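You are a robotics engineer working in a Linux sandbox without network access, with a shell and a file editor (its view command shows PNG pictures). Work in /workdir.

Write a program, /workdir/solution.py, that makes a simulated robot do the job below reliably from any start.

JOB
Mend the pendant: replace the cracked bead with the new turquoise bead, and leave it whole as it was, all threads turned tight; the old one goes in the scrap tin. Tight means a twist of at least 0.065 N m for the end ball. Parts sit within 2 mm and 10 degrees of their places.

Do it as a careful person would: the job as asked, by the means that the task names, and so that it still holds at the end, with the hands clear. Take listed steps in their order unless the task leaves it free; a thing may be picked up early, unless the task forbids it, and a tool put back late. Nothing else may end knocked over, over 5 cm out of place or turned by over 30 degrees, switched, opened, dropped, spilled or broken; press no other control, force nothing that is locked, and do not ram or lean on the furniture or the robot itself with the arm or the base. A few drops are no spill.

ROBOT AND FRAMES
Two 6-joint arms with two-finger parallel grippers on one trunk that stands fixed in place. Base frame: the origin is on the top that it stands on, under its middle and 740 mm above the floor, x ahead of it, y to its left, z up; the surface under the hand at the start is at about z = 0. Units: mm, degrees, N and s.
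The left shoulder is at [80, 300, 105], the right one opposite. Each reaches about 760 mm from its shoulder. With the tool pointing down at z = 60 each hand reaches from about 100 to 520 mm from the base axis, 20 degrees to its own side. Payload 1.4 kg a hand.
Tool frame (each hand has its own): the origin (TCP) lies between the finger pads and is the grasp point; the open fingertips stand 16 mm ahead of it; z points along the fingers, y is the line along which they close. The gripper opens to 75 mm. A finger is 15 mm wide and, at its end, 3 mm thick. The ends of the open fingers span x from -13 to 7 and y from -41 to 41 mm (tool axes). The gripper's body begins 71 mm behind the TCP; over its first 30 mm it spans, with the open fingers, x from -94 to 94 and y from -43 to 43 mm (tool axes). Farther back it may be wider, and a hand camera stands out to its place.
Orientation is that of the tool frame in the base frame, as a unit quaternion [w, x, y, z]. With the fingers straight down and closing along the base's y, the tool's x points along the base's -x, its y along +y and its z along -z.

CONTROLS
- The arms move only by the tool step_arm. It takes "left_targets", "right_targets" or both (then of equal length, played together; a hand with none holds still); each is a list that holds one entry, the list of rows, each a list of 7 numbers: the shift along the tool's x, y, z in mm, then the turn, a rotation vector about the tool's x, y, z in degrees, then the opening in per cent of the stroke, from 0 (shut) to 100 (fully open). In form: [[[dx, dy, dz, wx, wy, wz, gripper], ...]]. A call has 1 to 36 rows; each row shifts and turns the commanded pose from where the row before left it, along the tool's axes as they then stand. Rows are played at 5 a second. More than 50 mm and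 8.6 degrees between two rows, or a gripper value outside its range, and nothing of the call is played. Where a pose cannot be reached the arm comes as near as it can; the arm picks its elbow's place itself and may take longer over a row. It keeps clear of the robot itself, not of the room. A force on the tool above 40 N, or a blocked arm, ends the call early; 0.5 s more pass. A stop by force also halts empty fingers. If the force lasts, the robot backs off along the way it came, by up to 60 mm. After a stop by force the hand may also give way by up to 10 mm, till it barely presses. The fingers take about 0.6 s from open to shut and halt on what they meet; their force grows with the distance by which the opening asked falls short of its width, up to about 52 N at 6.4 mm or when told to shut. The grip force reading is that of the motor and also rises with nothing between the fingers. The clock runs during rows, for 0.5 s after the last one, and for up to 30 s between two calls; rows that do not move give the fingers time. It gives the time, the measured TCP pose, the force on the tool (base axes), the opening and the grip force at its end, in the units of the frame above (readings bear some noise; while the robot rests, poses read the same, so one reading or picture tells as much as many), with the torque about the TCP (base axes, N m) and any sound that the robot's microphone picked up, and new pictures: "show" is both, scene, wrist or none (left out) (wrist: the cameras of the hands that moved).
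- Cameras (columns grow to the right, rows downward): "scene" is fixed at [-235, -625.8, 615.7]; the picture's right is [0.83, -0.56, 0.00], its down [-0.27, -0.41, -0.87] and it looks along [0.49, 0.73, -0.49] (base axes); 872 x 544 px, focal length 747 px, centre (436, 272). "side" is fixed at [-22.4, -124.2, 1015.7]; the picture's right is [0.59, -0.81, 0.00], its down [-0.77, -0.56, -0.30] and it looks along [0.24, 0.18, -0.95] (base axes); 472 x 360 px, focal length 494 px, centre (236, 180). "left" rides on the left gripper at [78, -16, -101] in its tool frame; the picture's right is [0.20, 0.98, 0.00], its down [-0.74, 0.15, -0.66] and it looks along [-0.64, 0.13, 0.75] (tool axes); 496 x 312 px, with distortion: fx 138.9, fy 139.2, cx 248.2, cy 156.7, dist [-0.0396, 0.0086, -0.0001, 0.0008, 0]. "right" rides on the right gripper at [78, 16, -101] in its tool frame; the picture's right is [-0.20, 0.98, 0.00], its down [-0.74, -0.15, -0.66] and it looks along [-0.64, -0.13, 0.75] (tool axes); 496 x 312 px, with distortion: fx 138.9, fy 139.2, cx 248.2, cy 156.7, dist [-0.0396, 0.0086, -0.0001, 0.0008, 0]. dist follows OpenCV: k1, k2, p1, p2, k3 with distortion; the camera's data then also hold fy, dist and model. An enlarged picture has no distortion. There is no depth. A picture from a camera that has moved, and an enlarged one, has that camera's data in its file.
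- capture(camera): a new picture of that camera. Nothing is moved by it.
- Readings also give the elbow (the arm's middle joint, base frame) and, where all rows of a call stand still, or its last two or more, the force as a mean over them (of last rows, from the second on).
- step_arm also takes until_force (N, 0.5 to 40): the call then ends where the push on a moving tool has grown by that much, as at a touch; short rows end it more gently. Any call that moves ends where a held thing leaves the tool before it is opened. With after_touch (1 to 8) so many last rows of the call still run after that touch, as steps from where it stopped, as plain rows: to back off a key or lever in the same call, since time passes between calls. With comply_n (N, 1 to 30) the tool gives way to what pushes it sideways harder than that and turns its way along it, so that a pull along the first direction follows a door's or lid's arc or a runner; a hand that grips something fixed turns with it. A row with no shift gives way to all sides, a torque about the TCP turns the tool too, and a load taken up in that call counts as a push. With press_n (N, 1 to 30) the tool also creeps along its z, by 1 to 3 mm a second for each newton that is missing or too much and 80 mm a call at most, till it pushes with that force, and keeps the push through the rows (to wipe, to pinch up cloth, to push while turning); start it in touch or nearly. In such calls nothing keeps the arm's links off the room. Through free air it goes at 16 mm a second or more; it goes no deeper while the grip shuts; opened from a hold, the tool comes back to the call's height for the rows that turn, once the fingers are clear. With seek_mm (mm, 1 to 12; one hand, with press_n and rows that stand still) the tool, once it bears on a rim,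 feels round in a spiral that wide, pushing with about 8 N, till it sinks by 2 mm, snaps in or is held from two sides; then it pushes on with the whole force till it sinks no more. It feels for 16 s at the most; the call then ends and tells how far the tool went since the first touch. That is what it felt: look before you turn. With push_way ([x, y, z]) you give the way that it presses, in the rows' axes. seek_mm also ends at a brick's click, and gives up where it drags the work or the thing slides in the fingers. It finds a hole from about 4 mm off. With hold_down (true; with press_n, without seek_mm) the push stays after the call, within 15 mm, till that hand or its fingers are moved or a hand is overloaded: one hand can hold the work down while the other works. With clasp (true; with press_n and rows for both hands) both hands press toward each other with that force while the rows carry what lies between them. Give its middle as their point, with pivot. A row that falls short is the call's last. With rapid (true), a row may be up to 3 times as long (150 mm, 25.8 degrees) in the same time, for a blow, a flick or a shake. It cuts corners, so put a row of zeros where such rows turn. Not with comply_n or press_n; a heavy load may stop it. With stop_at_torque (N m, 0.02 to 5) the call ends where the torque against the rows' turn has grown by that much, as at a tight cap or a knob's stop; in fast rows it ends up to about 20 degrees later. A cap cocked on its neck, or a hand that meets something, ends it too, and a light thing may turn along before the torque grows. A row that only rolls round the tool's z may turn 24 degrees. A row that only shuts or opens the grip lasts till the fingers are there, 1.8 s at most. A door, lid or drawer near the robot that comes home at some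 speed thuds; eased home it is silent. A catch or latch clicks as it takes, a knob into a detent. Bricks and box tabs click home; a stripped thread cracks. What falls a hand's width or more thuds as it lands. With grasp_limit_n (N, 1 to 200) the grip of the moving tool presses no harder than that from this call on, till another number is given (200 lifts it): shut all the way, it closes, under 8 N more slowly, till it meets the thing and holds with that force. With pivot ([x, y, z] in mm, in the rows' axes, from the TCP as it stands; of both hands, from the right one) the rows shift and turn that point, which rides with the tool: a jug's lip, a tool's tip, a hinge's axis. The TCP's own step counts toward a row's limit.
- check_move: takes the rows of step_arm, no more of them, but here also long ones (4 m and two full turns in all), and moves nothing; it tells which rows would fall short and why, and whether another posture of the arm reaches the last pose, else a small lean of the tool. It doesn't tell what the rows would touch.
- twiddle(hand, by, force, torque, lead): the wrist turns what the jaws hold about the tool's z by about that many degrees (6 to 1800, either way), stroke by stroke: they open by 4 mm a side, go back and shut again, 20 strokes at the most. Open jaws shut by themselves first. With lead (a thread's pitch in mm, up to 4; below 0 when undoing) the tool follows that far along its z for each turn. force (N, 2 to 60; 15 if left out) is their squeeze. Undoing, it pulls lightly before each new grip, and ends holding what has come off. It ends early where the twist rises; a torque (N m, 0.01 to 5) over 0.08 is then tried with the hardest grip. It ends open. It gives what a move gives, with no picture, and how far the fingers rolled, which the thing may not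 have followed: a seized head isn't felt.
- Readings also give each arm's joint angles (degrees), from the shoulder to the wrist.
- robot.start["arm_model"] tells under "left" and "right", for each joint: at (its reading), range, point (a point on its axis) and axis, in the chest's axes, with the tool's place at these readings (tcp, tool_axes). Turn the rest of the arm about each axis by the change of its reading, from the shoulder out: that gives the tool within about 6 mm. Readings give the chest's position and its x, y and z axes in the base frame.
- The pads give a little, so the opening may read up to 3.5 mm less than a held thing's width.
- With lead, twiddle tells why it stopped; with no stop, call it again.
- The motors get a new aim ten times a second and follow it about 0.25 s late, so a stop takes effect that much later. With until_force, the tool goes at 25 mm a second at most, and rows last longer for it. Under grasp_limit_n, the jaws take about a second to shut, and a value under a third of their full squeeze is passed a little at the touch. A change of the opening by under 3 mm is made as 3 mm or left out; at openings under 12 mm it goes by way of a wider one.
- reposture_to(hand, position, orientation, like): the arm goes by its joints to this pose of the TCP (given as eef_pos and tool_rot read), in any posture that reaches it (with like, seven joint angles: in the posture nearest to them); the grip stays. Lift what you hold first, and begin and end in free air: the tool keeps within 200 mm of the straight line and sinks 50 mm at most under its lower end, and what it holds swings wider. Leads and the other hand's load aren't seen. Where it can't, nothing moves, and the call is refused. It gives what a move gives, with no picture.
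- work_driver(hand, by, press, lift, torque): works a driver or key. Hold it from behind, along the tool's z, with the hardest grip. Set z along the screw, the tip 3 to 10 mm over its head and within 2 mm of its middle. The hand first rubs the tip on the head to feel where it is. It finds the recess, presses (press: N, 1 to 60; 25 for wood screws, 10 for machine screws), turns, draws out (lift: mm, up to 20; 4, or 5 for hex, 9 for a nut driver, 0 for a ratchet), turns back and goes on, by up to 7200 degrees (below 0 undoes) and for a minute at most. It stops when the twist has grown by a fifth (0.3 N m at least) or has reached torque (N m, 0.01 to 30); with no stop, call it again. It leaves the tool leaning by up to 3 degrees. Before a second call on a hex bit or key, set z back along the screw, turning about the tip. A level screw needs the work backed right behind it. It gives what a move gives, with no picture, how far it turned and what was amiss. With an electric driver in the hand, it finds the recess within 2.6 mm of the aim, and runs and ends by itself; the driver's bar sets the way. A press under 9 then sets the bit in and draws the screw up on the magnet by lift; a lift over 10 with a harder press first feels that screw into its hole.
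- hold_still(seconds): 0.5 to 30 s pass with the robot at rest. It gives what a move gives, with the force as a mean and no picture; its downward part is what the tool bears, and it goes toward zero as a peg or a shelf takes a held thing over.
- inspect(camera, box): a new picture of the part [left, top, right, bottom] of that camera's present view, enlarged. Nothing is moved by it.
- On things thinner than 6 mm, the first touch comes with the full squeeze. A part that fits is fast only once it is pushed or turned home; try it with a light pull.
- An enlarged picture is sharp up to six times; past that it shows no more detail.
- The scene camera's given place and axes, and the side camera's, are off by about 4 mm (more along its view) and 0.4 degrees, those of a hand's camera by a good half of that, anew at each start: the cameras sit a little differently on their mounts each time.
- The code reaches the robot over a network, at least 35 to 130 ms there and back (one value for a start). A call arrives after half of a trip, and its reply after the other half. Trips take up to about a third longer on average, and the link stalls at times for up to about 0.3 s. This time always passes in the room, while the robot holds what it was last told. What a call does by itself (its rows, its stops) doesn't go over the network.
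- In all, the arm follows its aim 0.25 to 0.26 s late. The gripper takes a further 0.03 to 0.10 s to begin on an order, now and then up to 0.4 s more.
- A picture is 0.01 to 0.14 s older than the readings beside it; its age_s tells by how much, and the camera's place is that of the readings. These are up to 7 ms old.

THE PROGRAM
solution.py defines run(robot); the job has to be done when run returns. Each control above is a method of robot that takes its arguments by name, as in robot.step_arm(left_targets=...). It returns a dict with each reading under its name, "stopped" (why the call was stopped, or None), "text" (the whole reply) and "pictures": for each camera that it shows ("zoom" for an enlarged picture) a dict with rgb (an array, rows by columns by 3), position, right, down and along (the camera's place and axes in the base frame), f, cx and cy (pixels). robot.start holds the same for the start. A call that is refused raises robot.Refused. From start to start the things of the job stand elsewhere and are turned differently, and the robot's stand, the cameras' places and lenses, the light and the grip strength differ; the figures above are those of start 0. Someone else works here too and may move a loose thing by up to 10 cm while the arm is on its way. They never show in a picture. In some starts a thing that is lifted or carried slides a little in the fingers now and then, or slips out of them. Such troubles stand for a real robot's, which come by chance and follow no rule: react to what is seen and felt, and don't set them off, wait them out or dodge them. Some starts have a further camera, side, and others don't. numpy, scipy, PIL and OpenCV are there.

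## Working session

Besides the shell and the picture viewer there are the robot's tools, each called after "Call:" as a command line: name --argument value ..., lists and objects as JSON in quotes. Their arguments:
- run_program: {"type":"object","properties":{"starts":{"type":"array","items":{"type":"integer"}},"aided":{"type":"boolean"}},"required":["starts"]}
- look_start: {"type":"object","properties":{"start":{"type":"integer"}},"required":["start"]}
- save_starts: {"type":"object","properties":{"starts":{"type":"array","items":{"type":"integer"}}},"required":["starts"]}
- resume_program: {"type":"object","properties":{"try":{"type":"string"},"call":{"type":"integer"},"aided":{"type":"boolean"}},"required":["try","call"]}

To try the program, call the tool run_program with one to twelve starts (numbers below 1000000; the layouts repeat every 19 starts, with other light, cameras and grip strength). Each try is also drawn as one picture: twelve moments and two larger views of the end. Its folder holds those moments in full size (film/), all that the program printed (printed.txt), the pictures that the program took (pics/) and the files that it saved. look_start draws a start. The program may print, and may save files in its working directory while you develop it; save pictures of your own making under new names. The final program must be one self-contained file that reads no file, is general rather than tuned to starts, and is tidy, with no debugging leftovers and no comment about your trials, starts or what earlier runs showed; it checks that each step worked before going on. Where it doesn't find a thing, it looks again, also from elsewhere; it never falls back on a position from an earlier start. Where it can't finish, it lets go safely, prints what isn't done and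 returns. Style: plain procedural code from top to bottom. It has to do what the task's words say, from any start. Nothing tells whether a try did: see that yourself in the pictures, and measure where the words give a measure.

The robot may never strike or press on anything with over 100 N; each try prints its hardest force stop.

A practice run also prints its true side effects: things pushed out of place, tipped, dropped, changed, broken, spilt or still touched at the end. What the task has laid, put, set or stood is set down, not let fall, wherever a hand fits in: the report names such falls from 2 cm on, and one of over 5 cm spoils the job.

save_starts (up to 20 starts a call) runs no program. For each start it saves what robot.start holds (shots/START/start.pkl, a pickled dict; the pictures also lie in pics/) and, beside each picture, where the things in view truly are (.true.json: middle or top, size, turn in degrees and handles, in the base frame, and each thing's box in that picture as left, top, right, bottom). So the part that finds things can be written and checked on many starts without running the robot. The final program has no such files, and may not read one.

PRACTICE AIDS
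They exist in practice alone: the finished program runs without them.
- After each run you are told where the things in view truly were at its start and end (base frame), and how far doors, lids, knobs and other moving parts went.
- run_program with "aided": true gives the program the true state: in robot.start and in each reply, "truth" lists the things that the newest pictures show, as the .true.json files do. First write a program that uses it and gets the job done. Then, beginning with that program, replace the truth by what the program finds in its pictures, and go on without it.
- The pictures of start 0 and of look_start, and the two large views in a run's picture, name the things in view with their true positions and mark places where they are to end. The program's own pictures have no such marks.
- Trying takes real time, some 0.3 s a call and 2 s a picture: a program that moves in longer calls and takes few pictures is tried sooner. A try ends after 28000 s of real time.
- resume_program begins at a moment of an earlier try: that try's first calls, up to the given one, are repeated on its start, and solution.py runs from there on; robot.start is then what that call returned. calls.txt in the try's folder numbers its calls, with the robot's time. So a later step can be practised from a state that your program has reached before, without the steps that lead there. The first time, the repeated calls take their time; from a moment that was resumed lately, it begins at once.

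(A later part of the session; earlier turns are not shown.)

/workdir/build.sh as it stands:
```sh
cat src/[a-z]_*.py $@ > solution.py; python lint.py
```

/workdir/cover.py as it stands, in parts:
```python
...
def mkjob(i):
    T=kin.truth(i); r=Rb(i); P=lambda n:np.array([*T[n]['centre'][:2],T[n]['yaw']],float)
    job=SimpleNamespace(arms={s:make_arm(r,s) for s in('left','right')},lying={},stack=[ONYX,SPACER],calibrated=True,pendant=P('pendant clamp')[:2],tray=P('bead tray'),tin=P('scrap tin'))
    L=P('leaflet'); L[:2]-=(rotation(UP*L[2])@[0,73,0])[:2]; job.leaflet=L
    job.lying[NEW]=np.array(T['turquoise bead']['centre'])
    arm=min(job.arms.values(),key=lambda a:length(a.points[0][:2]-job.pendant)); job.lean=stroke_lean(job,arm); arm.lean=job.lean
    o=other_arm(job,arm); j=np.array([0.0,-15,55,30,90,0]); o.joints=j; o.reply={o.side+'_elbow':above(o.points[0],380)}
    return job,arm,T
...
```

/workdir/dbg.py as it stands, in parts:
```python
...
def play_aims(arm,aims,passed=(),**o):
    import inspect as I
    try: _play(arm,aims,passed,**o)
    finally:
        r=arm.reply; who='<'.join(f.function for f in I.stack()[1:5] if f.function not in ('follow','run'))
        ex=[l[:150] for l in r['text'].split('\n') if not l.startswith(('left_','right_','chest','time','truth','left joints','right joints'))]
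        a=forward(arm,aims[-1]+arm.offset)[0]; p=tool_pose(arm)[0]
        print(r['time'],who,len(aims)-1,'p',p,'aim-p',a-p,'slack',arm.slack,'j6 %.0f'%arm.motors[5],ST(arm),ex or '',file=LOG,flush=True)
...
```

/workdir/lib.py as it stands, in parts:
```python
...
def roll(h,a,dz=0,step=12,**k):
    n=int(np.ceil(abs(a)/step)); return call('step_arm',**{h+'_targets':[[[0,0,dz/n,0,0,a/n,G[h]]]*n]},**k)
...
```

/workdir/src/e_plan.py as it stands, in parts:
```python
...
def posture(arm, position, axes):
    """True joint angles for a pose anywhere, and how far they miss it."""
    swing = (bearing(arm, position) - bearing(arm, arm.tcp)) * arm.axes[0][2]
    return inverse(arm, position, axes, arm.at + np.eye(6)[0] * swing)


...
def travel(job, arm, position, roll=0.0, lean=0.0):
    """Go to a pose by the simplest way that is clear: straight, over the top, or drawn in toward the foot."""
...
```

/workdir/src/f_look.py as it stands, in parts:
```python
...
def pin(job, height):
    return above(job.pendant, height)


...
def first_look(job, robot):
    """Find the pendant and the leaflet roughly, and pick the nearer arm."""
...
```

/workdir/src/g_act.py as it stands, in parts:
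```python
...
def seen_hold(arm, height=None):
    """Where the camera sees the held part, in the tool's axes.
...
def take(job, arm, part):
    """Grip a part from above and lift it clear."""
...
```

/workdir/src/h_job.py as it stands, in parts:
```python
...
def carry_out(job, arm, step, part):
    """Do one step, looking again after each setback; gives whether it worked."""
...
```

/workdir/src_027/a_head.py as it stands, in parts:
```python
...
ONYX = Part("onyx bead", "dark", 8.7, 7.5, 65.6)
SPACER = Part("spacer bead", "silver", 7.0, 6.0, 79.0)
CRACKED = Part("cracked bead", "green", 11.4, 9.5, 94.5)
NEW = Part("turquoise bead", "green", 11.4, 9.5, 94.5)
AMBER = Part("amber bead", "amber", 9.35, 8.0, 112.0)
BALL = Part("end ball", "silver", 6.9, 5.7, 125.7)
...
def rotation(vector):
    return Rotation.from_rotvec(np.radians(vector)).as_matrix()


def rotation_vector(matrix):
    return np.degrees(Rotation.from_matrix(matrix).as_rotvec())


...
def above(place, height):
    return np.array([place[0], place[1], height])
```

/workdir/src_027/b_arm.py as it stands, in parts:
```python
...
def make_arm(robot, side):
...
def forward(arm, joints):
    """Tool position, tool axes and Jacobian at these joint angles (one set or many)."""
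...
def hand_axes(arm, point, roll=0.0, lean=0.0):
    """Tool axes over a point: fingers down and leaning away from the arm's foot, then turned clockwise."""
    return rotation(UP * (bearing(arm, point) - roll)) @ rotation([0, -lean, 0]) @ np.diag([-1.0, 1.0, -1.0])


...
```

View /workdir/tmp/a.png

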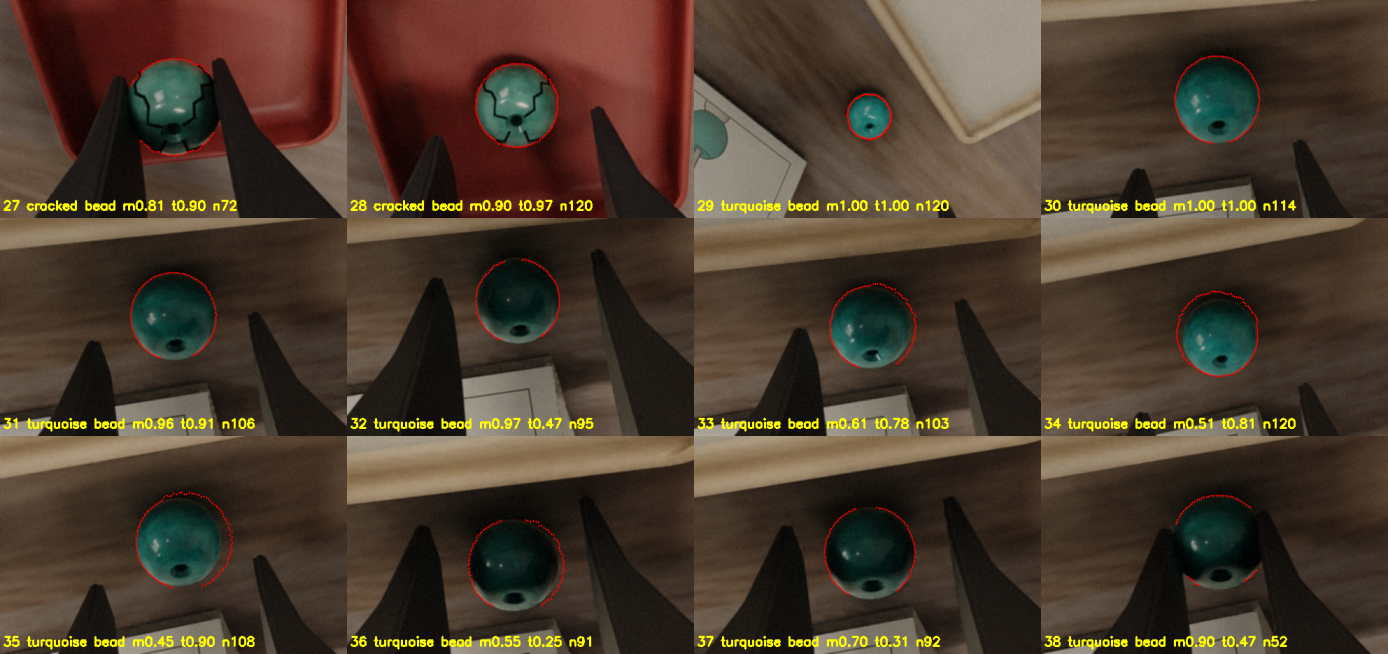

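```bash
cd /workdir && awk '$1>477 && $1<503 || (/^##/ && f) {f=1; print} $1>503 && $1<2000 && /^[0-9]/{exit}' runs/030_start23/moves.txt | grep -v "   feel" | cut -c1-230 | sed 's/  */ /g; s/<thread_on//; s/F\[.*//' | head -40; echo; awk '$1>449 && $1<468 && /^[0-9]/' runs/030_start25/moves.txt | sed 's/  */ /g; s/<thread_on//; s/F\[.*//; s/<touch_floor//' | cut -c1-150
```

```text
477.5 settle_at<take 1 p [573.39 54.96 31.36] aim-p [ -1.48 0.43 -12.91] slack [ 0.06 0.92 0.9 -0.82 0.07 -0.23] j6 -6 
478.4 settle_at<take<carry_out 2 p [571.7 56.01 29.74] aim-p [ 0.21 -0.62 -11.3 ] slack [ 0.06 1.77 -1.06 0.31 0.06 0.05] j6 -7 
## 478.4 36.7 [571.7 56.01 29.74] turqu(582, 50, 16)y-84t0
479.4 relax<recover<carry_out 1 p [572.48 55.67 44.28] aim-p [ -1.07 -0.03 -16.33] slack [ 0.06 2.2 -0.92 0.47 0.06 0.07] j6 -7 
480.4 set_fingers<recover<carry_out 2 p [572.42 55.69 44.14] aim-p [ -1.01 -0.05 -16.18] slack [ 0.06 2.19 -0.93 0.46 0.06 0.07] j6 -7 
486.1 line_to<lift<recover 25 p [565.41 58.91 164.8 ] aim-p [ 0.95 -1.14 -1.71] slack [ 0.05 1.69 -2.94 1.46 0.09 0.52] j6 -6 
487.1 set_fingers<open_round<take 2 p [565.38 58.92 164.6 ] aim-p [ 0.97 -1.15 -1.51] slack [ 0.05 1.68 -2.95 1.45 0.09 0.52] j6 -6 
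## check_move every row is in reach
493.0 travel<take 14 p [575.53 50.96 76.99] aim-p [ -3.16 1.54 -14.03] slack [-0.02 0.31 2.13 -0.82 0.05 0.48] j6 8 
496.1 line_to<take 11 p [565.93 54.96 47.32] aim-p [ 1.77 1. -2.51] slack [-0.31 0.64 -0.66 0.18 -0.4 0.31] j6 8 
498.1 line_to<take 6 p [571.28 52.71 40.14] aim-p [ 1. 3.71 -12.62] slack [-0.44 1.65 -0.61 0.24 -0.34 -0.55] j6 8 
499.1 feel<touch_floor<take 2 p [572.92 53.72 40.5 ] aim-p [-1.51 0.7 -6.62] slack [-0.04 0.71 -0.1 0.29 -0.27 -0.42] j6 8 
500.1 feel<touch_floor<take 2 p [571.23 54.69 34.02] aim-p [ 0.01 -0.19 -1.63] slack [-0.03 0.81 -1.29 0.96 -0.26 -0.39] j6 8 
501.1 feel<touch_floor<take 2 p [571.67 54.79 35.76] aim-p [-0.61 -0.2 -4.87] slack [-0.03 0.81 -0.62 0.45 -0.26 -0.04] j6 8 
502.1 feel<touch_floor<take 2 p [572.04 55. 34.79] aim-p [-1.17 -0.32 -5.4 ] slack [ 0.01 0.73 -0.35 0.33 -0.26 -0.04] j6 8 

449.5 line_to<take 5 p [307.2 143.97 33.13] aim-p [-1.61 1.49 2.45] slack [ 0.05 -0.14 -0.31 0.25 -0.52 0.33] j6 63 
451.0 line_to<take 4 p [301.69 145.7 25.93] aim-p [-0.43 0.97 1.64] slack [-0.07 -0.14 -0.12 0.05 -0.45 0.27] j6 63 
452.0 feel<take 2 p [301.38 146.09 24.03] aim-p [-0.49 -0.47 -3.08] slack [-0.07 0.63 -0.52 0.48 -0.25 0.27] j6 63 
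452.9 feel<take 2 p [301.38 146.11 22.97] aim-p [-0.61 -0.72 -3.52] slack [-0.07 0.81 -0.76 0.72 -0.25 0.27] j6 63 
453.9 feel<take 2 p [300.86 144.88 20.63] aim-p [-0.21 0.27 -2.68] slack [-0.07 0.95 -1.22 0.85 -0.28 0.27] j6 63 
454.9 feel<take 2 p [300.9 144.99 20.68] aim-p [-0.37 -0.08 -4.23] slack [-0.07 1.13 -1.2 0.87 -0.28 0.26] j6 63 
455.8 feel<take 2 p [301.1 145.5 22.62] aim-p [-0.7 -0.83 -7.66] slack [-0.07 1.31 -0.79 0.59 -0.27 0.26] j6 63 
456.8 feel<take 2 p [301.06 145.92 22.94] aim-p [-0.78 -1.5 -9.47] slack [-0.07 1.27 -0.31 0.25 -0.21 0.05] j6 64 
457.8 feel<take 2 p [301.29 146.44 22.96] aim-p [ -1.14 -2.28 -10.99] slack [-0.07 1.45 -0.31 0.39 -0.2 0.05] j6 64 
458.7 feel<take 2 p [301.08 146.16 22.24] aim-p [ -1.06 -2.25 -11.76] slack [-0.09 1.55 -0.33 0.34 -0.25 0.05] j6 64 
459.7 feel<take 2 p [301.17 146.28 22.13] aim-p [ -1.28 -2.63 -13.15] slack [-0.1 1.73 -0.37 0.41 -0.26 0.05] j6 64 
460.4 relax<take 1 p [301.27 147.2 23.52] aim-p [-0.99 -0.64 -2.95] slack [ 0.03 0.27 0.13 0.03 -0.11 0.04] j6 64 
461.8 line_to<lift 4 p [300.6 145.84 23.47] aim-p [-0.08 1.2 3.26] slack [ 0.02 0.59 -1.86 1.33 -0.13 0.04] j6 64 
463.1 line_to<take 3 p [297.51 149.38 34.04] aim-p [-0.56 -2.12 -2.66] slack [ 0.09 -0.42 1.39 -0.63 0.43 0.15] j6 64 
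464.1 settle_at<take 1 p [297.95 147.57 29.87] aim-p [ 4.38 -2.99 -7.29] slack [-0.56 0.95 -0.15 -0.13 0.03 -0.6 ] j6 64 
464.9 settle_at<take 1 p [299.6 147.23 30.65] aim-p [ 2.27 -1.11 -7. ] slack [-0.37 0.86 -0.07 -0.34 -0.34 -0.65] j6 64 
465.6 settle_at<take 1 p [299.82 146.86 27.16] aim-p [ 1.63 -1.62 -5.32] slack [-0.35 0.4 0.43 -0.42 -0.34 -0.23] j6 63 
466.4 relax<settle_at<take 1 p [299.61 146.33 27.5 ] aim-p [ 1.26 -1.08 -3.52] slack [-0.25 0.24 0.33 -0.34 -0.22 -0.21] j6 63 
```

```bash
cd /workdir && cat > t1.py <<'E'
from cover import *
job,arm,T=mkjob(4)
print(arm.limits.T, arm.at); print(arm.points)
def info(arm,p,roll,lean,d=10):
    ax=hand_axes(arm,p,roll,lean); j,m=posture(arm,p-d*ax[:,2],ax); J=forward(arm,j)[2]
    amp=np.abs(np.linalg.pinv(J)[:,:3]).max()
    return f'{j[2]:4.0f}/{amp:4.1f}{"!" if m>.5 else " "}'
for z in (15,126):
  for r in (200,300,350,380,410,440,470,500,530,560,590):
    p=above(arm.points[0],z)+[r,0,0]
    print(z,r,*[info(arm,p,0,l) for l in (0,5,10,15,20,25,30,35,40,45)])
E
python t1.py
```

```text
[[-148.  -88.    2.  -88.    2. -118.]
 [ 173.  118.  175.   88.  178.  118.]] [ 0.4  25.17 76.24 79.48 89.66  0.59]
[[ 60.  300.   64.3]
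 [ 80.  299.8 105.2]
 [192.3 299.1 344.2]
 [444.3 297.3 354.5]
 [482.6 297.1 279.9]
 [442.6 297.1 245.2]]
15 200  129/ 0.3   133/ 0.3   138/ 0.3   142/ 0.3   146/ 0.3   150/ 0.3   154/ 0.4   158/ 0.4   162/ 0.5   166/ 0.5 
15 300  105/ 0.3   110/ 0.3   116/ 0.2   121/ 0.2   127/ 0.2   132/ 0.3   138/ 0.3   143/ 0.3   148/ 0.3   153/ 0.3 
15 350   90/ 0.3    96/ 0.3   103/ 0.3   109/ 0.3   115/ 0.3   121/ 0.2   127/ 0.2   133/ 0.3   138/ 0.3   144/ 0.3 
15 380   79/ 0.4    87/ 0.3    94/ 0.3   101/ 0.3   107/ 0.3   114/ 0.3   120/ 0.2   126/ 0.2   132/ 0.3   137/ 0.3 
15 410   67/ 0.5    76/ 0.4    84/ 0.4    91/ 0.3    99/ 0.3   106/ 0.3   112/ 0.3   119/ 0.3   125/ 0.2   130/ 0.3 
15 440   50/ 0.7    62/ 0.5    72/ 0.4    81/ 0.4    89/ 0.3    97/ 0.3   104/ 0.3   111/ 0.3   117/ 0.3   123/ 0.3 
15 470   26/ 1.9!   43/ 0.8    58/ 0.6    69/ 0.4    78/ 0.4    87/ 0.3    95/ 0.3   102/ 0.3   109/ 0.3   115/ 0.3 
15 500   14/69.8!   14/35.0!   35/ 1.1    53/ 0.6    66/ 0.5    76/ 0.4    85/ 0.4    93/ 0.3   100/ 0.3   107/ 0.3 
15 530   18/ 5.1!   18/ 5.1!   22/ 3.0!   24/ 2.3    49/ 0.7    62/ 0.5    73/ 0.4    83/ 0.4    91/ 0.3    98/ 0.3 
15 560   18/ 5.1!   18/ 5.1!   19/ 5.1!   20/ 4.1!   14/10417.4!   44/ 0.8    59/ 0.5    70/ 0.4    80/ 0.4    88/ 0.4 
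15 590   18/ 5.1!   18/ 5.1!   18/ 5.1!   18/ 5.1!   18/ 5.1!   14/29541.3!   37/ 1.0    55/ 0.6    67/ 0.5    77/ 0.4 
126 200  108/ 0.2   111/ 0.3   115/ 0.3   118/ 0.3   122/ 0.3   126/ 0.3   129/ 0.4   133/ 0.4   137/ 0.5   141/ 0.5 
126 300   84/ 0.3    89/ 0.3    95/ 0.2   100/ 0.2   106/ 0.2   111/ 0.2   116/ 0.2   121/ 0.2   127/ 0.3   132/ 0.3 
126 350   67/ 0.4    74/ 0.3    81/ 0.3    88/ 0.3    94/ 0.2   101/ 0.2   107/ 0.2   113/ 0.2   119/ 0.2   124/ 0.2 
126 380   57/ 0.5!   63/ 0.4    71/ 0.4    79/ 0.3    86/ 0.3    93/ 0.3   100/ 0.2   107/ 0.2   113/ 0.2   119/ 0.2 
126 410   48/ 0.6!   49/ 0.6!   59/ 0.5    68/ 0.4    77/ 0.3    85/ 0.3    93/ 0.3   100/ 0.2   106/ 0.2   113/ 0.2 
126 440   39/ 0.8!   39/ 0.8!   41/ 0.8    55/ 0.5    66/ 0.4    76/ 0.3    84/ 0.3    92/ 0.3    99/ 0.3   106/ 0.2 
126 470   29/ 1.4!   29/ 1.4!   29/ 1.4!   34/ 1.0    52/ 0.6    64/ 0.4    74/ 0.4    83/ 0.3    91/ 0.3    99/ 0.3 
126 500   17/ 7.2!   17/ 6.5!   17/ 5.9!   18/ 5.4!   26/ 1.7    49/ 0.6    62/ 0.5    73/ 0.4    82/ 0.3    90/ 0.3 
126 530   19/ 4.6!   19/ 4.3!   19/ 4.0!   20/ 3.8!   21/ 2.9!   14/2723.0    46/ 0.7    60/ 0.5    71/ 0.4    81/ 0.3 
126 560   18/ 4.7!   18/ 4.7!   18/ 4.7!   18/ 4.7!   19/ 4.7!   19/ 4.0!   14/14238.0!   43/ 0.8    58/ 0.5    70/ 0.4 
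126 590   18/ 4.7!   18/ 4.7!   18/ 4.7!   18/ 4.7!   18/ 4.7!   18/ 4.7!   18/ 4.7!   14/48966.6!   39/ 0.9    56/ 0.5 
```

```bash
cd /workdir && cat >> dbg.py <<'E'
CMD={}
_rows=rows_through
def track(arm,aims):
    if arm.side not in CMD:
        r=arm.robot.start; CMD[arm.side]=[np.array(r[arm.side+'_eef_pos']),Rotation.from_quat(np.roll(r[arm.side+'_tool_rot'],-1)).as_matrix()]
    c=CMD[arm.side]
    for row in _rows(arm,aims)[arm.side+'_targets'][0]:
        c[0]=c[0]+c[1]@row[:3]; c[1]=c[1]@rotation(row[3:6])
_play2=play_aims
def play_aims(arm,aims,passed=(),**o):
    track(arm,aims)
    try: _play2(arm,aims,passed,**o)
    finally:
        c=CMD[arm.side]; j=arm.motors.copy()
        for _ in range(30):
            p,R,J=forward(arm,j); j=j+np.clip(np.linalg.solve(J.T@J+1e-5*np.eye(6),J.T@np.r_[c[0]-p,rotation_vector(c[1]@R.T)]),-3,3)
        print('      q',arm.motors.round(1),'cmd-q',j-arm.motors,'cmd-p',c[0]-forward(arm,arm.motors)[0],file=LOG,flush=True)
E
sed -i "s/if f.function not in ('follow','run'))/if f.function not in ('follow','run','play_aims','carry_out'))/; s/I.stack()\[1:5\]/I.stack()[1:6]/" dbg.py
cat > exp_new.py <<'E'
def run(robot):
    job = SimpleNamespace(
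        arms={side: make_arm(robot, side) for side in ("left", "right")}, stack=[ONYX, SPACER, CRACKED, AMBER, BALL],
        lying={}, unsure={"pendant"}, refuted=[], leaflet=None, tray=None, tin=None, calibrated=False, ball_loose=False)
    arm = first_look(job, robot)
    def step(job,arm,part):
        take(job,arm,part); travel(job,arm,pin(job,165),0,arm.lean); print('hold',seen_hold(arm),arm.lean,arm.offset,arm.friction)
    carry_out(job, arm, step, NEW)
E
sh build.sh dbg.py exp_new.py
```

```text
(no output)
```

Call:
run_program --starts '[23,25]' --aided true

```text
start 23: the program ran to its end; ended at 114 s after 83 calls; force stops 0; side effects: bead new is still touched; picture: runs/032_start23/film.png
truly, at the start (base frame, mm): pendant clamp middle [435.0, 160.0, 63.0], turned 141.0 degrees; onyx bead middle [435.0, 160.0, 66.0], turned 141.0 degrees; spacer bead middle [435.0, 160.0, 79.0], turned 141.0 degrees; turquoise bead middle [582.0, 50.0, 16.0], turned -84.0 degrees; amber bead middle [435.0, 160.0, 112.0], turned 141.0 degrees; end ball middle [435.0, 160.0, 126.0], turned 141.0 degrees; cracked bead middle [435.0, 160.0, 94.0], turned 141.0 degrees; scrap tin top [292.0, 59.0, 4.0], turned 152.0 degrees; leaflet middle [345.0, -162.0, 133.0], turned -177.0 degrees; scrap tin middle [292.0, 59.0, 9.0], turned 152.0 degrees; bead tray middle [587.0, 48.0, 7.0], turned -171.0 degrees
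truly, at the end (base frame, mm): pendant clamp middle [435.0, 160.0, 63.0], turned 141.0 degrees; onyx bead middle [435.0, 160.0, 66.0], turned 141.0 degrees; spacer bead middle [435.0, 160.0, 79.0], turned 141.0 degrees; turquoise bead middle [439.0, 157.0, 157.0], turned -89.0 degrees; amber bead middle [435.0, 160.0, 112.0], turned 141.0 degrees; end ball middle [435.0, 160.0, 126.0], turned 141.0 degrees; cracked bead middle [435.0, 160.0, 94.0], turned 141.0 degrees; scrap tin top [292.0, 59.0, 4.0], turned 152.0 degrees; leaflet middle [345.0, -162.0, 133.0], turned -177.0 degrees; scrap tin middle [292.0, 59.0, 9.0], turned 152.0 degrees; bead tray middle [587.0, 48.0, 7.0], turned -171.0 degrees
settled 7 [ 0.37 -0.52  4.8 ] vain [-0.25  2.34 -9.49]
hold [-0.36  0.15 10.13] 29.0 [ 0.65  0.6  -0.57  1.2   2.52 -0.79] [0.15 0.7  0.38 0.26 0.28 0.29]

start 25: the program ran to its end; ended at 123 s after 81 calls; force stops 0; side effects: bead new is still touched; picture: runs/032_start25/film.png
truly, at the start (base frame, mm): pendant clamp middle [129.0, -28.0, 63.0], turned -63.0 degrees; onyx bead middle [129.0, -28.0, 66.0], turned -63.0 degrees; spacer bead middle [129.0, -28.0, 79.0], turned -63.0 degrees; turquoise bead middle [319.0, 138.0, 10.0], turned -6.0 degrees; amber bead middle [129.0, -28.0, 112.0], turned -63.0 degrees; end ball middle [129.0, -28.0, 126.0], turned -63.0 degrees; cracked bead middle [129.0, -28.0, 94.0], turned -63.0 degrees; scrap tin top [223.0, -186.0, 4.0], turned -60.0 degrees; scrap tin middle [223.0, -186.0, 9.0], turned -60.0 degrees; bead tray middle [226.0, 129.0, 7.0], turned -99.0 degrees; leaflet middle [460.0, -73.0, 133.0], turned -91.0 degrees
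truly, at the end (base frame, mm): pendant clamp middle [129.0, -28.0, 63.0], turned -63.0 degrees; onyx bead middle [129.0, -28.0, 66.0], turned -63.0 degrees; spacer bead middle [129.0, -28.0, 79.0], turned -63.0 degrees; turquoise bead middle [130.0, -26.0, 153.0], turned 75.0 degrees; amber bead middle [129.0, -28.0, 112.0], turned -63.0 degrees; end ball middle [129.0, -28.0, 126.0], turned -63.0 degrees; cracked bead middle [129.0, -28.0, 94.0], turned -63.0 degrees; scrap tin middle [223.0, -186.0, 9.0], turned -60.0 degrees; bead tray middle [226.0, 129.0, 7.0], turned -99.0 degrees; leaflet middle [460.0, -73.0, 133.0], turned -91.0 degrees
hold turquoise bead None [ 0.66  0.   11.3 ] was [-0.72 -0.07  8.31] size 13.8 y 11.3 20.9
hold [ 0.66  0.   11.3 ] 20.0 [ 2.23  2.2  -1.6  -1.2   0.97 -1.25] [0.19 0.45 0.31 0.24 0.34 0.34]
```

```bash
cd /workdir && cat > lg.py <<'E'
import sys,re
L=open(sys.argv[1]+'/moves.txt').read().split('\n'); lo,hi=float(sys.argv[2]),float(sys.argv[3]); on=False
for i,l in enumerate(L):
    m=re.match(r'([\d.]+) (\S+) (\d+) p (\[.*?\]) aim-p (\[.*?\]) slack (\[.*?\])',l)
    if m:
        on=lo<=float(m[1])<=hi
        if on:
            f=lambda s,d=1:' '.join(('%.'+str(d)+'f')%float(x) for x in s.strip('[]').split())
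            q=re.match(r' +q (\[.*?\]) cmd-q (\[.*?\]) cmd-p (\[.*?\])',L[i+1])
            print(m[1],m[2][:16],m[3],'p',f(m[4]),'| a-p',f(m[5]),'| sl',' '.join(f(m[6]).split()[1:4]),*(['| q',' '.join(f(q[1],0).split()[1:4]),'| c-q',' '.join(f(q[2]).split()[1:4]),'| c-p',f(q[3])] if q else []))
    elif on and l.startswith('##'): print(l[:120])
E
python lg.py runs/032_start23 45 120; python lg.py runs/032_start25 60 100
```

```text
45.3 travel<get_beari 25 p 432.6 161.7 158.7 | a-p 1.3 0.8 -4.3 | sl 0.4 0.3 -0.4 | q 34 51 87 | c-q 0.5 0.0 -0.1 | c-p 0.7 -0.3 -3.7
## search 3 leaflet 8 [340.12 -68.75 183.5 ] 3.22
## search 4 tray 8 [588.75  51.25  11.25] 0.67
## search 5 tin 8 [291.  56.   0.] 0.67
## search 6 green 8 [585.  50.   0.] 0.81
## survey [340.12 -68.75 183.5 ] [588.75  51.25  11.25] [291.  56.   0.] [585.  50.   0.]
58.0 travel<view_over 10 p 441.6 118.1 172.5 | a-p 0.7 -1.8 -4.2 | sl 0.5 0.2 -0.3 | q 38 42 87 | c-q 0.7 -0.2 -0.1 | c-p 1.4 -1.3 -3.5
## search 7 tray 1 [587.5   51.25  12.5 ] 0.65
## tray [587.5   51.25  12.5 ] 0.65
## search 8 green 1 [584.    51.62   0.  ] 0.79
## part turquoise bead [584.    51.62   0.  ] 0.79 [591.1   48.92   4.6 ]
59.9 set_fingers<open 2 p 441.5 117.8 172.6 | a-p 0.9 -1.5 -4.3 | sl 0.4 0.4 -0.5 | q 38 42 87 | c-q 0.6 -0.1 -0.2 | c-p 1.5 -1.2 -3.6
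## check_move every row is in reach
66.8 travel<take<step 20 p 578.3 53.4 60.7 | a-p -3.0 -0.9 0.9 | sl -0.4 0.5 0.3 | q 58 35 56 | c-q 0.1 -0.7 0.7 | c-p -1.2 -0.4 1.5
69.1 line_to<take<ste 7 p 574.4 54.8 38.4 | a-p -0.8 -1.4 5.2 | sl -1.1 1.0 -0.6 | q 56 43 51 | c-q -0.7 0.3 -0.3 | c-p 0.6 -0.8 5.2
70.6 line_to<take<ste 4 p 574.7 54.2 30.8 | a-p -0.1 -1.8 4.7 | sl -0.8 0.6 -0.5 | q 56 44 50 | c-q -0.8 0.5 -0.5 | c-p 0.7 -0.8 4.9
71.6 feel<touch_floor 2 p 573.7 54.6 27.4 | a-p -0.3 -1.6 0.1 | sl 0.2 -0.3 0.1 | q 56 45 49 | c-q 0.1 -0.2 -0.1 | c-p 0.5 -1.3 -0.3
72.7 feel<touch_floor 2 p 573.6 54.4 27.7 | a-p -0.3 -1.4 -1.7 | sl 0.3 -0.2 0.0 | q 56 45 49 | c-q 0.3 -0.1 -0.2 | c-p 0.7 -0.7 -2.0
73.7 feel<touch_floor 2 p 574.1 54.1 26.8 | a-p -1.0 -0.9 -2.3 | sl 0.5 -0.5 0.4 | q 56 45 49 | c-q 0.4 -0.3 0.1 | c-p -0.3 -0.7 -2.6
74.7 feel<touch_floor 2 p 573.9 54.2 25.4 | a-p -1.0 -1.0 -2.4 | sl 0.6 -0.8 0.6 | q 56 45 49 | c-q 0.6 -0.6 0.4 | c-p -0.3 -0.8 -2.7
75.7 feel<touch_floor 2 p 572.9 54.7 24.4 | a-p -0.2 -1.4 -2.9 | sl 0.5 -0.3 0.0 | q 57 45 49 | c-q 0.5 -0.2 -0.2 | c-p 0.7 -1.1 -2.9
76.7 feel<touch_floor 2 p 573.0 54.7 22.9 | a-p -0.6 -1.2 -2.9 | sl 0.6 -0.6 0.3 | q 57 45 49 | c-q 0.6 -0.4 0.1 | c-p 0.1 -1.2 -3.0
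77.7 feel<touch_floor 2 p 573.0 54.6 22.8 | a-p -0.8 -1.1 -4.3 | sl 0.8 -0.7 0.4 | q 57 45 49 | c-q 0.8 -0.5 0.2 | c-p -0.4 -1.6 -4.7
78.7 feel<touch_floor 2 p 573.0 54.6 22.6 | a-p -1.0 -1.0 -5.6 | sl 0.5 0.2 -0.3 | q 57 44 50 | c-q 0.5 0.3 -0.5 | c-p -0.1 -0.8 -5.6
79.7 feel<touch_floor 2 p 573.7 54.3 22.7 | a-p -1.9 -0.6 -7.2 | sl 0.6 0.2 -0.1 | q 57 44 49 | c-q 0.6 0.3 -0.4 | c-p -0.9 -0.2 -7.2
80.7 feel<touch_floor 2 p 573.6 54.4 21.9 | a-p -2.0 -0.5 -7.9 | sl 0.8 -0.1 0.1 | q 57 45 49 | c-q 0.9 0.1 -0.1 | c-p -1.1 -0.1 -8.5
81.7 feel<touch_floor 2 p 573.5 54.3 22.0 | a-p -2.1 -0.3 -9.5 | sl 0.9 0.1 -0.0 | q 57 44 49 | c-q 0.9 0.2 -0.3 | c-p -1.0 0.3 -9.6
82.7 feel<touch_floor 2 p 573.7 54.1 22.4 | a-p -2.6 -0.0 -11.4 | sl 1.1 0.2 -0.0 | q 57 44 49 | c-q 1.1 0.3 -0.3 | c-p -1.4 0.5 -11.5
83.5 relax<touch_floo 1 p 573.4 54.2 22.8 | a-p -1.2 -0.6 -5.1 | sl 0.3 0.4 -0.3 | q 57 44 50 | c-q 0.3 0.5 -0.5 | c-p -0.5 -0.6 -5.1
## floor 6.68 6.0
84.9 line_to<lift<tou 4 p 573.0 54.4 27.5 | a-p -0.7 -0.9 -3.7 | sl 0.7 -0.7 0.5 | q 57 43 51 | c-q 0.7 -0.6 0.2 | c-p 0.5 -0.1 -3.8
86.1 line_to<take<ste 2 p 572.5 53.9 23.3 | a-p -0.1 -1.3 6.9 | sl -0.9 0.3 -0.1 | q 56 48 47 | c-q -0.9 0.2 -0.3 | c-p 1.2 -0.5 7.6
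87.1 settle_at<take<s 1 p 571.6 54.2 22.9 | a-p 1.4 -1.4 9.2 | sl -0.7 -0.6 0.3 | q 56 48 47 | c-q -0.8 -0.7 0.2 | c-p 2.8 -1.0 11.8
88.1 settle_at<take<s 1 p 574.9 52.9 31.2 | a-p -1.1 0.2 1.6 | sl -0.5 0.5 -0.1 | q 55 46 48 | c-q -0.6 0.1 -0.1 | c-p 1.1 0.3 5.4
88.9 settle_at<take<s 1 p 573.5 53.5 26.9 | a-p -0.8 0.3 -1.2 | sl -0.1 0.4 -0.2 | q 55 47 47 | c-q -0.3 0.2 -0.2 | c-p 0.8 0.2 1.9
89.7 settle_at<take<s 1 p 572.4 54.1 22.4 | a-p -0.5 0.5 -0.3 | sl 0.2 -0.4 0.5 | q 56 48 47 | c-q 0.0 -0.6 0.4 | c-p 1.0 0.5 2.9
90.5 settle_at<take<s 1 p 572.3 54.1 22.6 | a-p 0.7 0.2 1.1 | sl 0.5 -1.2 0.8 | q 55 48 47 | c-q 0.3 -1.4 1.0 | c-p 1.4 0.2 4.0
91.3 settle_at<take<s 1 p 573.2 53.7 29.6 | a-p -0.4 1.2 -8.9 | sl 0.8 0.3 -0.3 | q 55 46 48 | c-q 0.7 -0.8 0.4 | c-p 1.2 0.8 -2.1
92.2 settle_at<take<s 1 p 572.6 53.9 26.3 | a-p -0.6 1.7 -10.1 | sl 0.8 0.5 -0.5 | q 56 47 48 | c-q 0.7 -0.6 0.2 | c-p 1.0 0.7 -3.6
93.0 relax<settle_at< 1 p 573.4 53.6 29.7 | a-p -1.0 1.3 -7.9 | sl 0.4 0.8 -0.5 | q 55 46 48 | c-q 0.3 -0.3 0.1 | c-p 0.7 0.7 -1.5
## settled 7 [ 0.37 -0.52  4.8 ] vain [-0.25  2.34 -9.49]
## take turquoise bead -7.5 29.0 20.44 [577.59  52.59  16.18]
94.6 set_fingers<clos 2 p 572.1 54.0 28.4 | a-p 0.2 0.9 -6.5 | sl 0.4 0.6 -0.6 | q 55 46 48 | c-q 0.3 -0.5 0.0 | c-p 1.9 0.3 -0.3
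## no hold fit
## hold turquoise bead None [ 1.87  0.01 13.39] was [ 0.95  0.39 13.39] size 14.62 y 13.33 21.2
95.9 set_fingers<open 2 p 572.2 53.9 28.5 | a-p 0.1 1.0 -6.7 | sl 0.5 0.6 -0.6 | q 55 46 48 | c-q 0.4 -0.5 0.0 | c-p 1.9 0.6 -0.5
97.1 line_to<take<ste 3 p 572.8 53.5 23.5 | a-p -0.7 1.8 -1.5 | sl -0.1 0.4 0.0 | q 55 48 47 | c-q -0.2 -0.5 0.3 | c-p 1.7 1.1 4.0
98.0 settle_at<take<s 1 p 571.3 54.7 23.6 | a-p -0.2 0.9 4.0 | sl -0.7 0.5 -0.1 | q 55 48 47 | c-q -0.8 -0.3 0.1 | c-p 2.0 0.4 9.4
98.8 settle_at<take<s 1 p 571.1 54.8 23.5 | a-p 0.6 -0.5 6.2 | sl -0.9 0.5 -0.4 | q 55 48 47 | c-q -1.0 -0.1 -0.1 | c-p 2.5 -0.2 10.6
99.7 settle_at<take<s 1 p 572.0 54.1 25.8 | a-p -0.5 -0.7 3.9 | sl -0.5 0.1 0.1 | q 55 49 46 | c-q -0.8 -0.4 0.2 | c-p 1.6 -0.3 9.3
100.5 settle_at<take<s 1 p 571.8 53.9 25.8 | a-p -1.3 -0.7 1.5 | sl 0.0 -0.5 0.7 | q 55 49 46 | c-q -0.2 -1.0 0.8 | c-p 0.8 -0.5 6.8
101.2 settle_at<take<s 1 p 570.4 54.7 25.3 | a-p 0.1 -1.7 -2.4 | sl 0.7 -0.8 0.3 | q 55 49 47 | c-q 0.4 -1.4 0.9 | c-p 1.1 -1.0 3.0
102.0 settle_at<take<s 1 p 571.1 54.3 29.2 | a-p -1.2 -1.4 -9.9 | sl 1.0 0.1 -0.3 | q 55 48 47 | c-q 0.8 -1.0 0.3 | c-p 1.2 -1.3 -1.9
102.8 settle_at<take<s 1 p 571.4 53.2 29.3 | a-p -2.4 -0.1 -13.5 | sl 1.0 0.8 -0.6 | q 55 48 47 | c-q 1.1 -0.3 -0.1 | c-p 0.0 0.1 -8.3
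103.6 settle_at<take<s 1 p 571.1 53.3 23.6 | a-p -1.8 0.6 -7.8 | sl 0.6 0.4 -0.1 | q 55 48 47 | c-q 0.9 -0.3 0.1 | c-p -0.3 0.4 -7.1
104.4 relax<settle_at< 1 p 571.3 53.6 23.6 | a-p -1.0 -0.2 -4.5 | sl 0.3 0.4 -0.3 | q 55 48 47 | c-q 0.6 -0.2 -0.1 | c-p 0.8 0.1 -3.7
## settled 8 [ 0.18 -0.46 -0.85] vain [-1.31 -1.45 -8.25]
## take turquoise bead -7.5 29.0 20.44 [575.74  52.55  15.74]
106.4 set_fingers<clos 2 p 572.6 53.0 24.2 | a-p -2.3 0.4 -5.1 | sl 0.3 0.4 0.0 | q 55 48 46 | c-q 0.6 -0.2 0.2 | c-p -0.8 0.2 -4.3
## no hold fit
## hold turquoise bead None [-0.2   0.   10.13] was [1.42 0.56 8.9 ] size 10.88 y 10.13 21.1
108.6 line_to<lift<tak 7 p 572.0 53.3 52.5 | a-p -0.1 -0.7 -3.6 | sl 1.1 -1.3 0.8 | q 56 40 54 | c-q 1.4 -2.1 1.1 | c-p 1.1 -0.5 -3.3
113.7 travel<step 22 p 433.0 161.4 167.1 | a-p -0.9 2.6 1.0 | sl -1.1 1.3 -1.0 | q 10 85 54 | c-q -0.8 0.7 -0.8 | c-p 0.2 1.2 2.3
## no hold fit
## hold turquoise bead None [-0.36  0.15 10.13] was [-0.2   0.   10.13] size 13.65 y 9.26 21.1
65.8 make_way<view_ov 28 p 360.8 301.9 626.2 | a-p -0.7 0.2 4.9 | sl 0.6 -1.3 0.1 | q -16 56 30 | c-q 0.2 -0.9 -0.1 | c-p -2.9 -0.9 5.2
69.5 travel<view_over 15 p 270.4 72.5 171.5 | a-p 3.0 0.3 -2.5 | sl 0.8 -0.8 0.3 | q 35 45 87 | c-q 0.2 0.1 -0.3 | c-p 2.6 0.0 -2.2
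## search 7 tray 1 [218.  139.5  80. ] 0.43
## tray [218.  139.5  80. ] 0.43
## search 8 green 1 [308.   141.62   0.  ] 0.78
## part turquoise bead [308.   141.62   0.  ] 0.78 [313.08 148.94   4.88]
71.3 set_fingers<open 2 p 270.4 72.1 169.6 | a-p 3.0 0.7 -0.6 | sl 0.8 -1.3 0.5 | q 35 45 86 | c-q 0.3 -0.3 0.2 | c-p 1.8 -0.7 -0.5
## check_move every row is in reach
77.9 travel<take<step 28 p 308.7 149.4 51.9 | a-p -2.0 -1.0 2.5 | sl -0.8 1.0 -0.1 | q 55 37 78 | c-q -0.4 -0.6 0.3 | c-p 1.6 0.1 6.0
80.2 line_to<take<ste 7 p 300.2 151.0 36.0 | a-p -3.2 0.4 0.4 | sl -0.9 1.6 -0.9 | q 54 44 74 | c-q -0.9 1.0 -0.8 | c-p 0.1 0.9 3.0
81.7 line_to<take<ste 4 p 294.9 150.1 24.7 | a-p -0.6 3.9 3.7 | sl -0.4 -0.0 -0.5 | q 53 46 72 | c-q -0.8 0.9 -0.7 | c-p -0.1 0.3 2.2
82.6 feel<touch_floor 2 p 293.9 148.6 17.4 | a-p -0.4 3.4 1.8 | sl 0.7 -1.6 0.7 | q 54 48 71 | c-q 0.3 -0.7 0.4 | c-p 0.4 0.5 0.8
83.6 feel<touch_floor 2 p 294.5 150.0 19.7 | a-p -1.1 1.8 -2.0 | sl 0.7 -0.9 0.4 | q 54 47 71 | c-q 0.3 -0.1 -0.2 | c-p 0.7 0.9 -1.5
84.6 feel<touch_floor 2 p 294.5 150.0 19.8 | a-p -1.2 1.5 -3.6 | sl 0.9 -0.9 0.4 | q 54 47 71 | c-q 0.5 -0.1 -0.2 | c-p 0.5 0.7 -3.1
85.5 feel<touch_floor 2 p 293.7 148.3 16.5 | a-p -0.6 3.0 -1.9 | sl 1.1 -1.6 0.7 | q 54 48 71 | c-q 0.6 -0.7 0.4 | c-p 0.0 0.4 -2.4
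86.5 feel<touch_floor 2 p 294.7 150.2 18.0 | a-p -1.7 0.8 -4.8 | sl 0.8 -0.3 0.1 | q 54 47 72 | c-q 0.3 0.4 -0.5 | c-p -0.1 0.1 -4.3
87.5 feel<touch_floor 2 p 293.8 148.6 15.9 | a-p -0.9 2.2 -4.3 | sl 0.9 -0.8 0.1 | q 54 47 71 | c-q 0.5 0.1 -0.1 | c-p -0.3 -0.3 -4.8
88.5 feel<touch_floor 2 p 293.7 148.3 14.7 | a-p -0.9 2.2 -4.5 | sl 1.1 -1.1 0.3 | q 54 47 71 | c-q 0.7 -0.1 0.1 | c-p -0.4 -0.3 -5.0
89.5 feel<touch_floor 2 p 293.8 148.3 14.7 | a-p -1.1 2.0 -6.0 | sl 1.3 -1.1 0.3 | q 54 47 71 | c-q 0.9 -0.1 0.1 | c-p -0.3 -0.7 -6.5
90.5 feel<touch_floor 2 p 293.3 147.2 10.7 | a-p -0.8 2.8 -3.6 | sl 1.1 -1.2 0.3 | q 54 47 71 | c-q 0.6 -0.3 0.1 | c-p 0.1 0.1 -3.9
91.4 feel<touch_floor 2 p 293.6 148.0 11.0 | a-p -1.3 1.8 -5.3 | sl 1.2 -1.0 0.3 | q 55 47 71 | c-q 0.7 -0.2 -0.1 | c-p 0.2 0.4 -5.1
92.4 feel<touch_floor 2 p 293.5 147.7 10.7 | a-p -1.3 1.7 -6.5 | sl 1.3 -1.1 0.3 | q 55 47 71 | c-q 0.9 -0.2 -0.1 | c-p -0.2 0.1 -6.3
93.3 feel<touch_floor 2 p 293.6 148.0 11.0 | a-p -1.6 1.1 -8.3 | sl 1.5 -1.0 0.3 | q 55 47 71 | c-q 1.0 -0.2 -0.1 | c-p -0.1 -0.2 -7.9
94.2 relax<touch_floo 1 p 293.3 147.1 10.2 | a-p -1.5 1.3 -1.0 | sl 0.3 -0.4 0.1 | q 54 47 71 | c-q -0.1 0.6 -0.3 | c-p -0.8 -0.5 -1.9
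## floor -5.84 0.0
95.6 line_to<lift<tou 4 p 292.9 146.3 15.4 | a-p -1.9 0.5 -1.9 | sl 0.5 -0.5 0.4 | q 55 46 73 | c-q 0.1 0.1 -0.1 | c-p -0.3 0.3 -1.1
97.7 line_to<take<ste 7 p 306.9 150.7 15.4 | a-p 3.5 -0.4 -5.6 | sl 0.6 0.1 -0.7 | q 55 46 70 | c-q 0.1 0.5 -1.0 | c-p 2.7 0.4 -3.1
98.5 settle_at<take<s 1 p 306.9 148.5 9.2 | a-p -1.2 1.5 3.7 | sl -0.6 0.3 -0.2 | q 55 47 69 | c-q -0.8 0.8 -0.8 | c-p 1.0 0.9 3.7
99.3 settle_at<take<s 1 p 305.1 149.0 9.7 | a-p -3.5 2.4 6.7 | sl -0.8 0.0 0.2 | q 54 48 69 | c-q -1.2 0.6 -0.3 | c-p -1.3 1.6 7.0
```

```bash
cd /workdir && ls && wc -l src/* && cat build.sh
```

```text
balltest.py
bt2.py
bt3.py
bt4.py
bt5.py
build.sh
cal.py
cal2.py
cover.py
dbg.py
dev.py
exp.py
exp_ball.py
exp_full.py
exp_new.py
fm.py
geo.py
kin.py
kin2.py
last.sh
lay.py
lg.py
lib.py
lint.py
ml.sh
mont.py
pics
runs
shots
solution.py
src
src_024
src_027
start0
sub.py
t1.py
t2.py
t3.py
t4.py
t5.py
t6.py
t7.py
t8.py
tmp
tq.py
vis.py
vis2.py
   85 src/a_head.py
  234 src/b_arm.py
  152 src/c_find.py
  204 src/d_measure.py
  121 src/e_plan.py
  207 src/f_look.py
  292 src/g_act.py
  120 src/h_job.py
 1415 total
cat src/[a-z]_*.py $@ > solution.py; python lint.py
```

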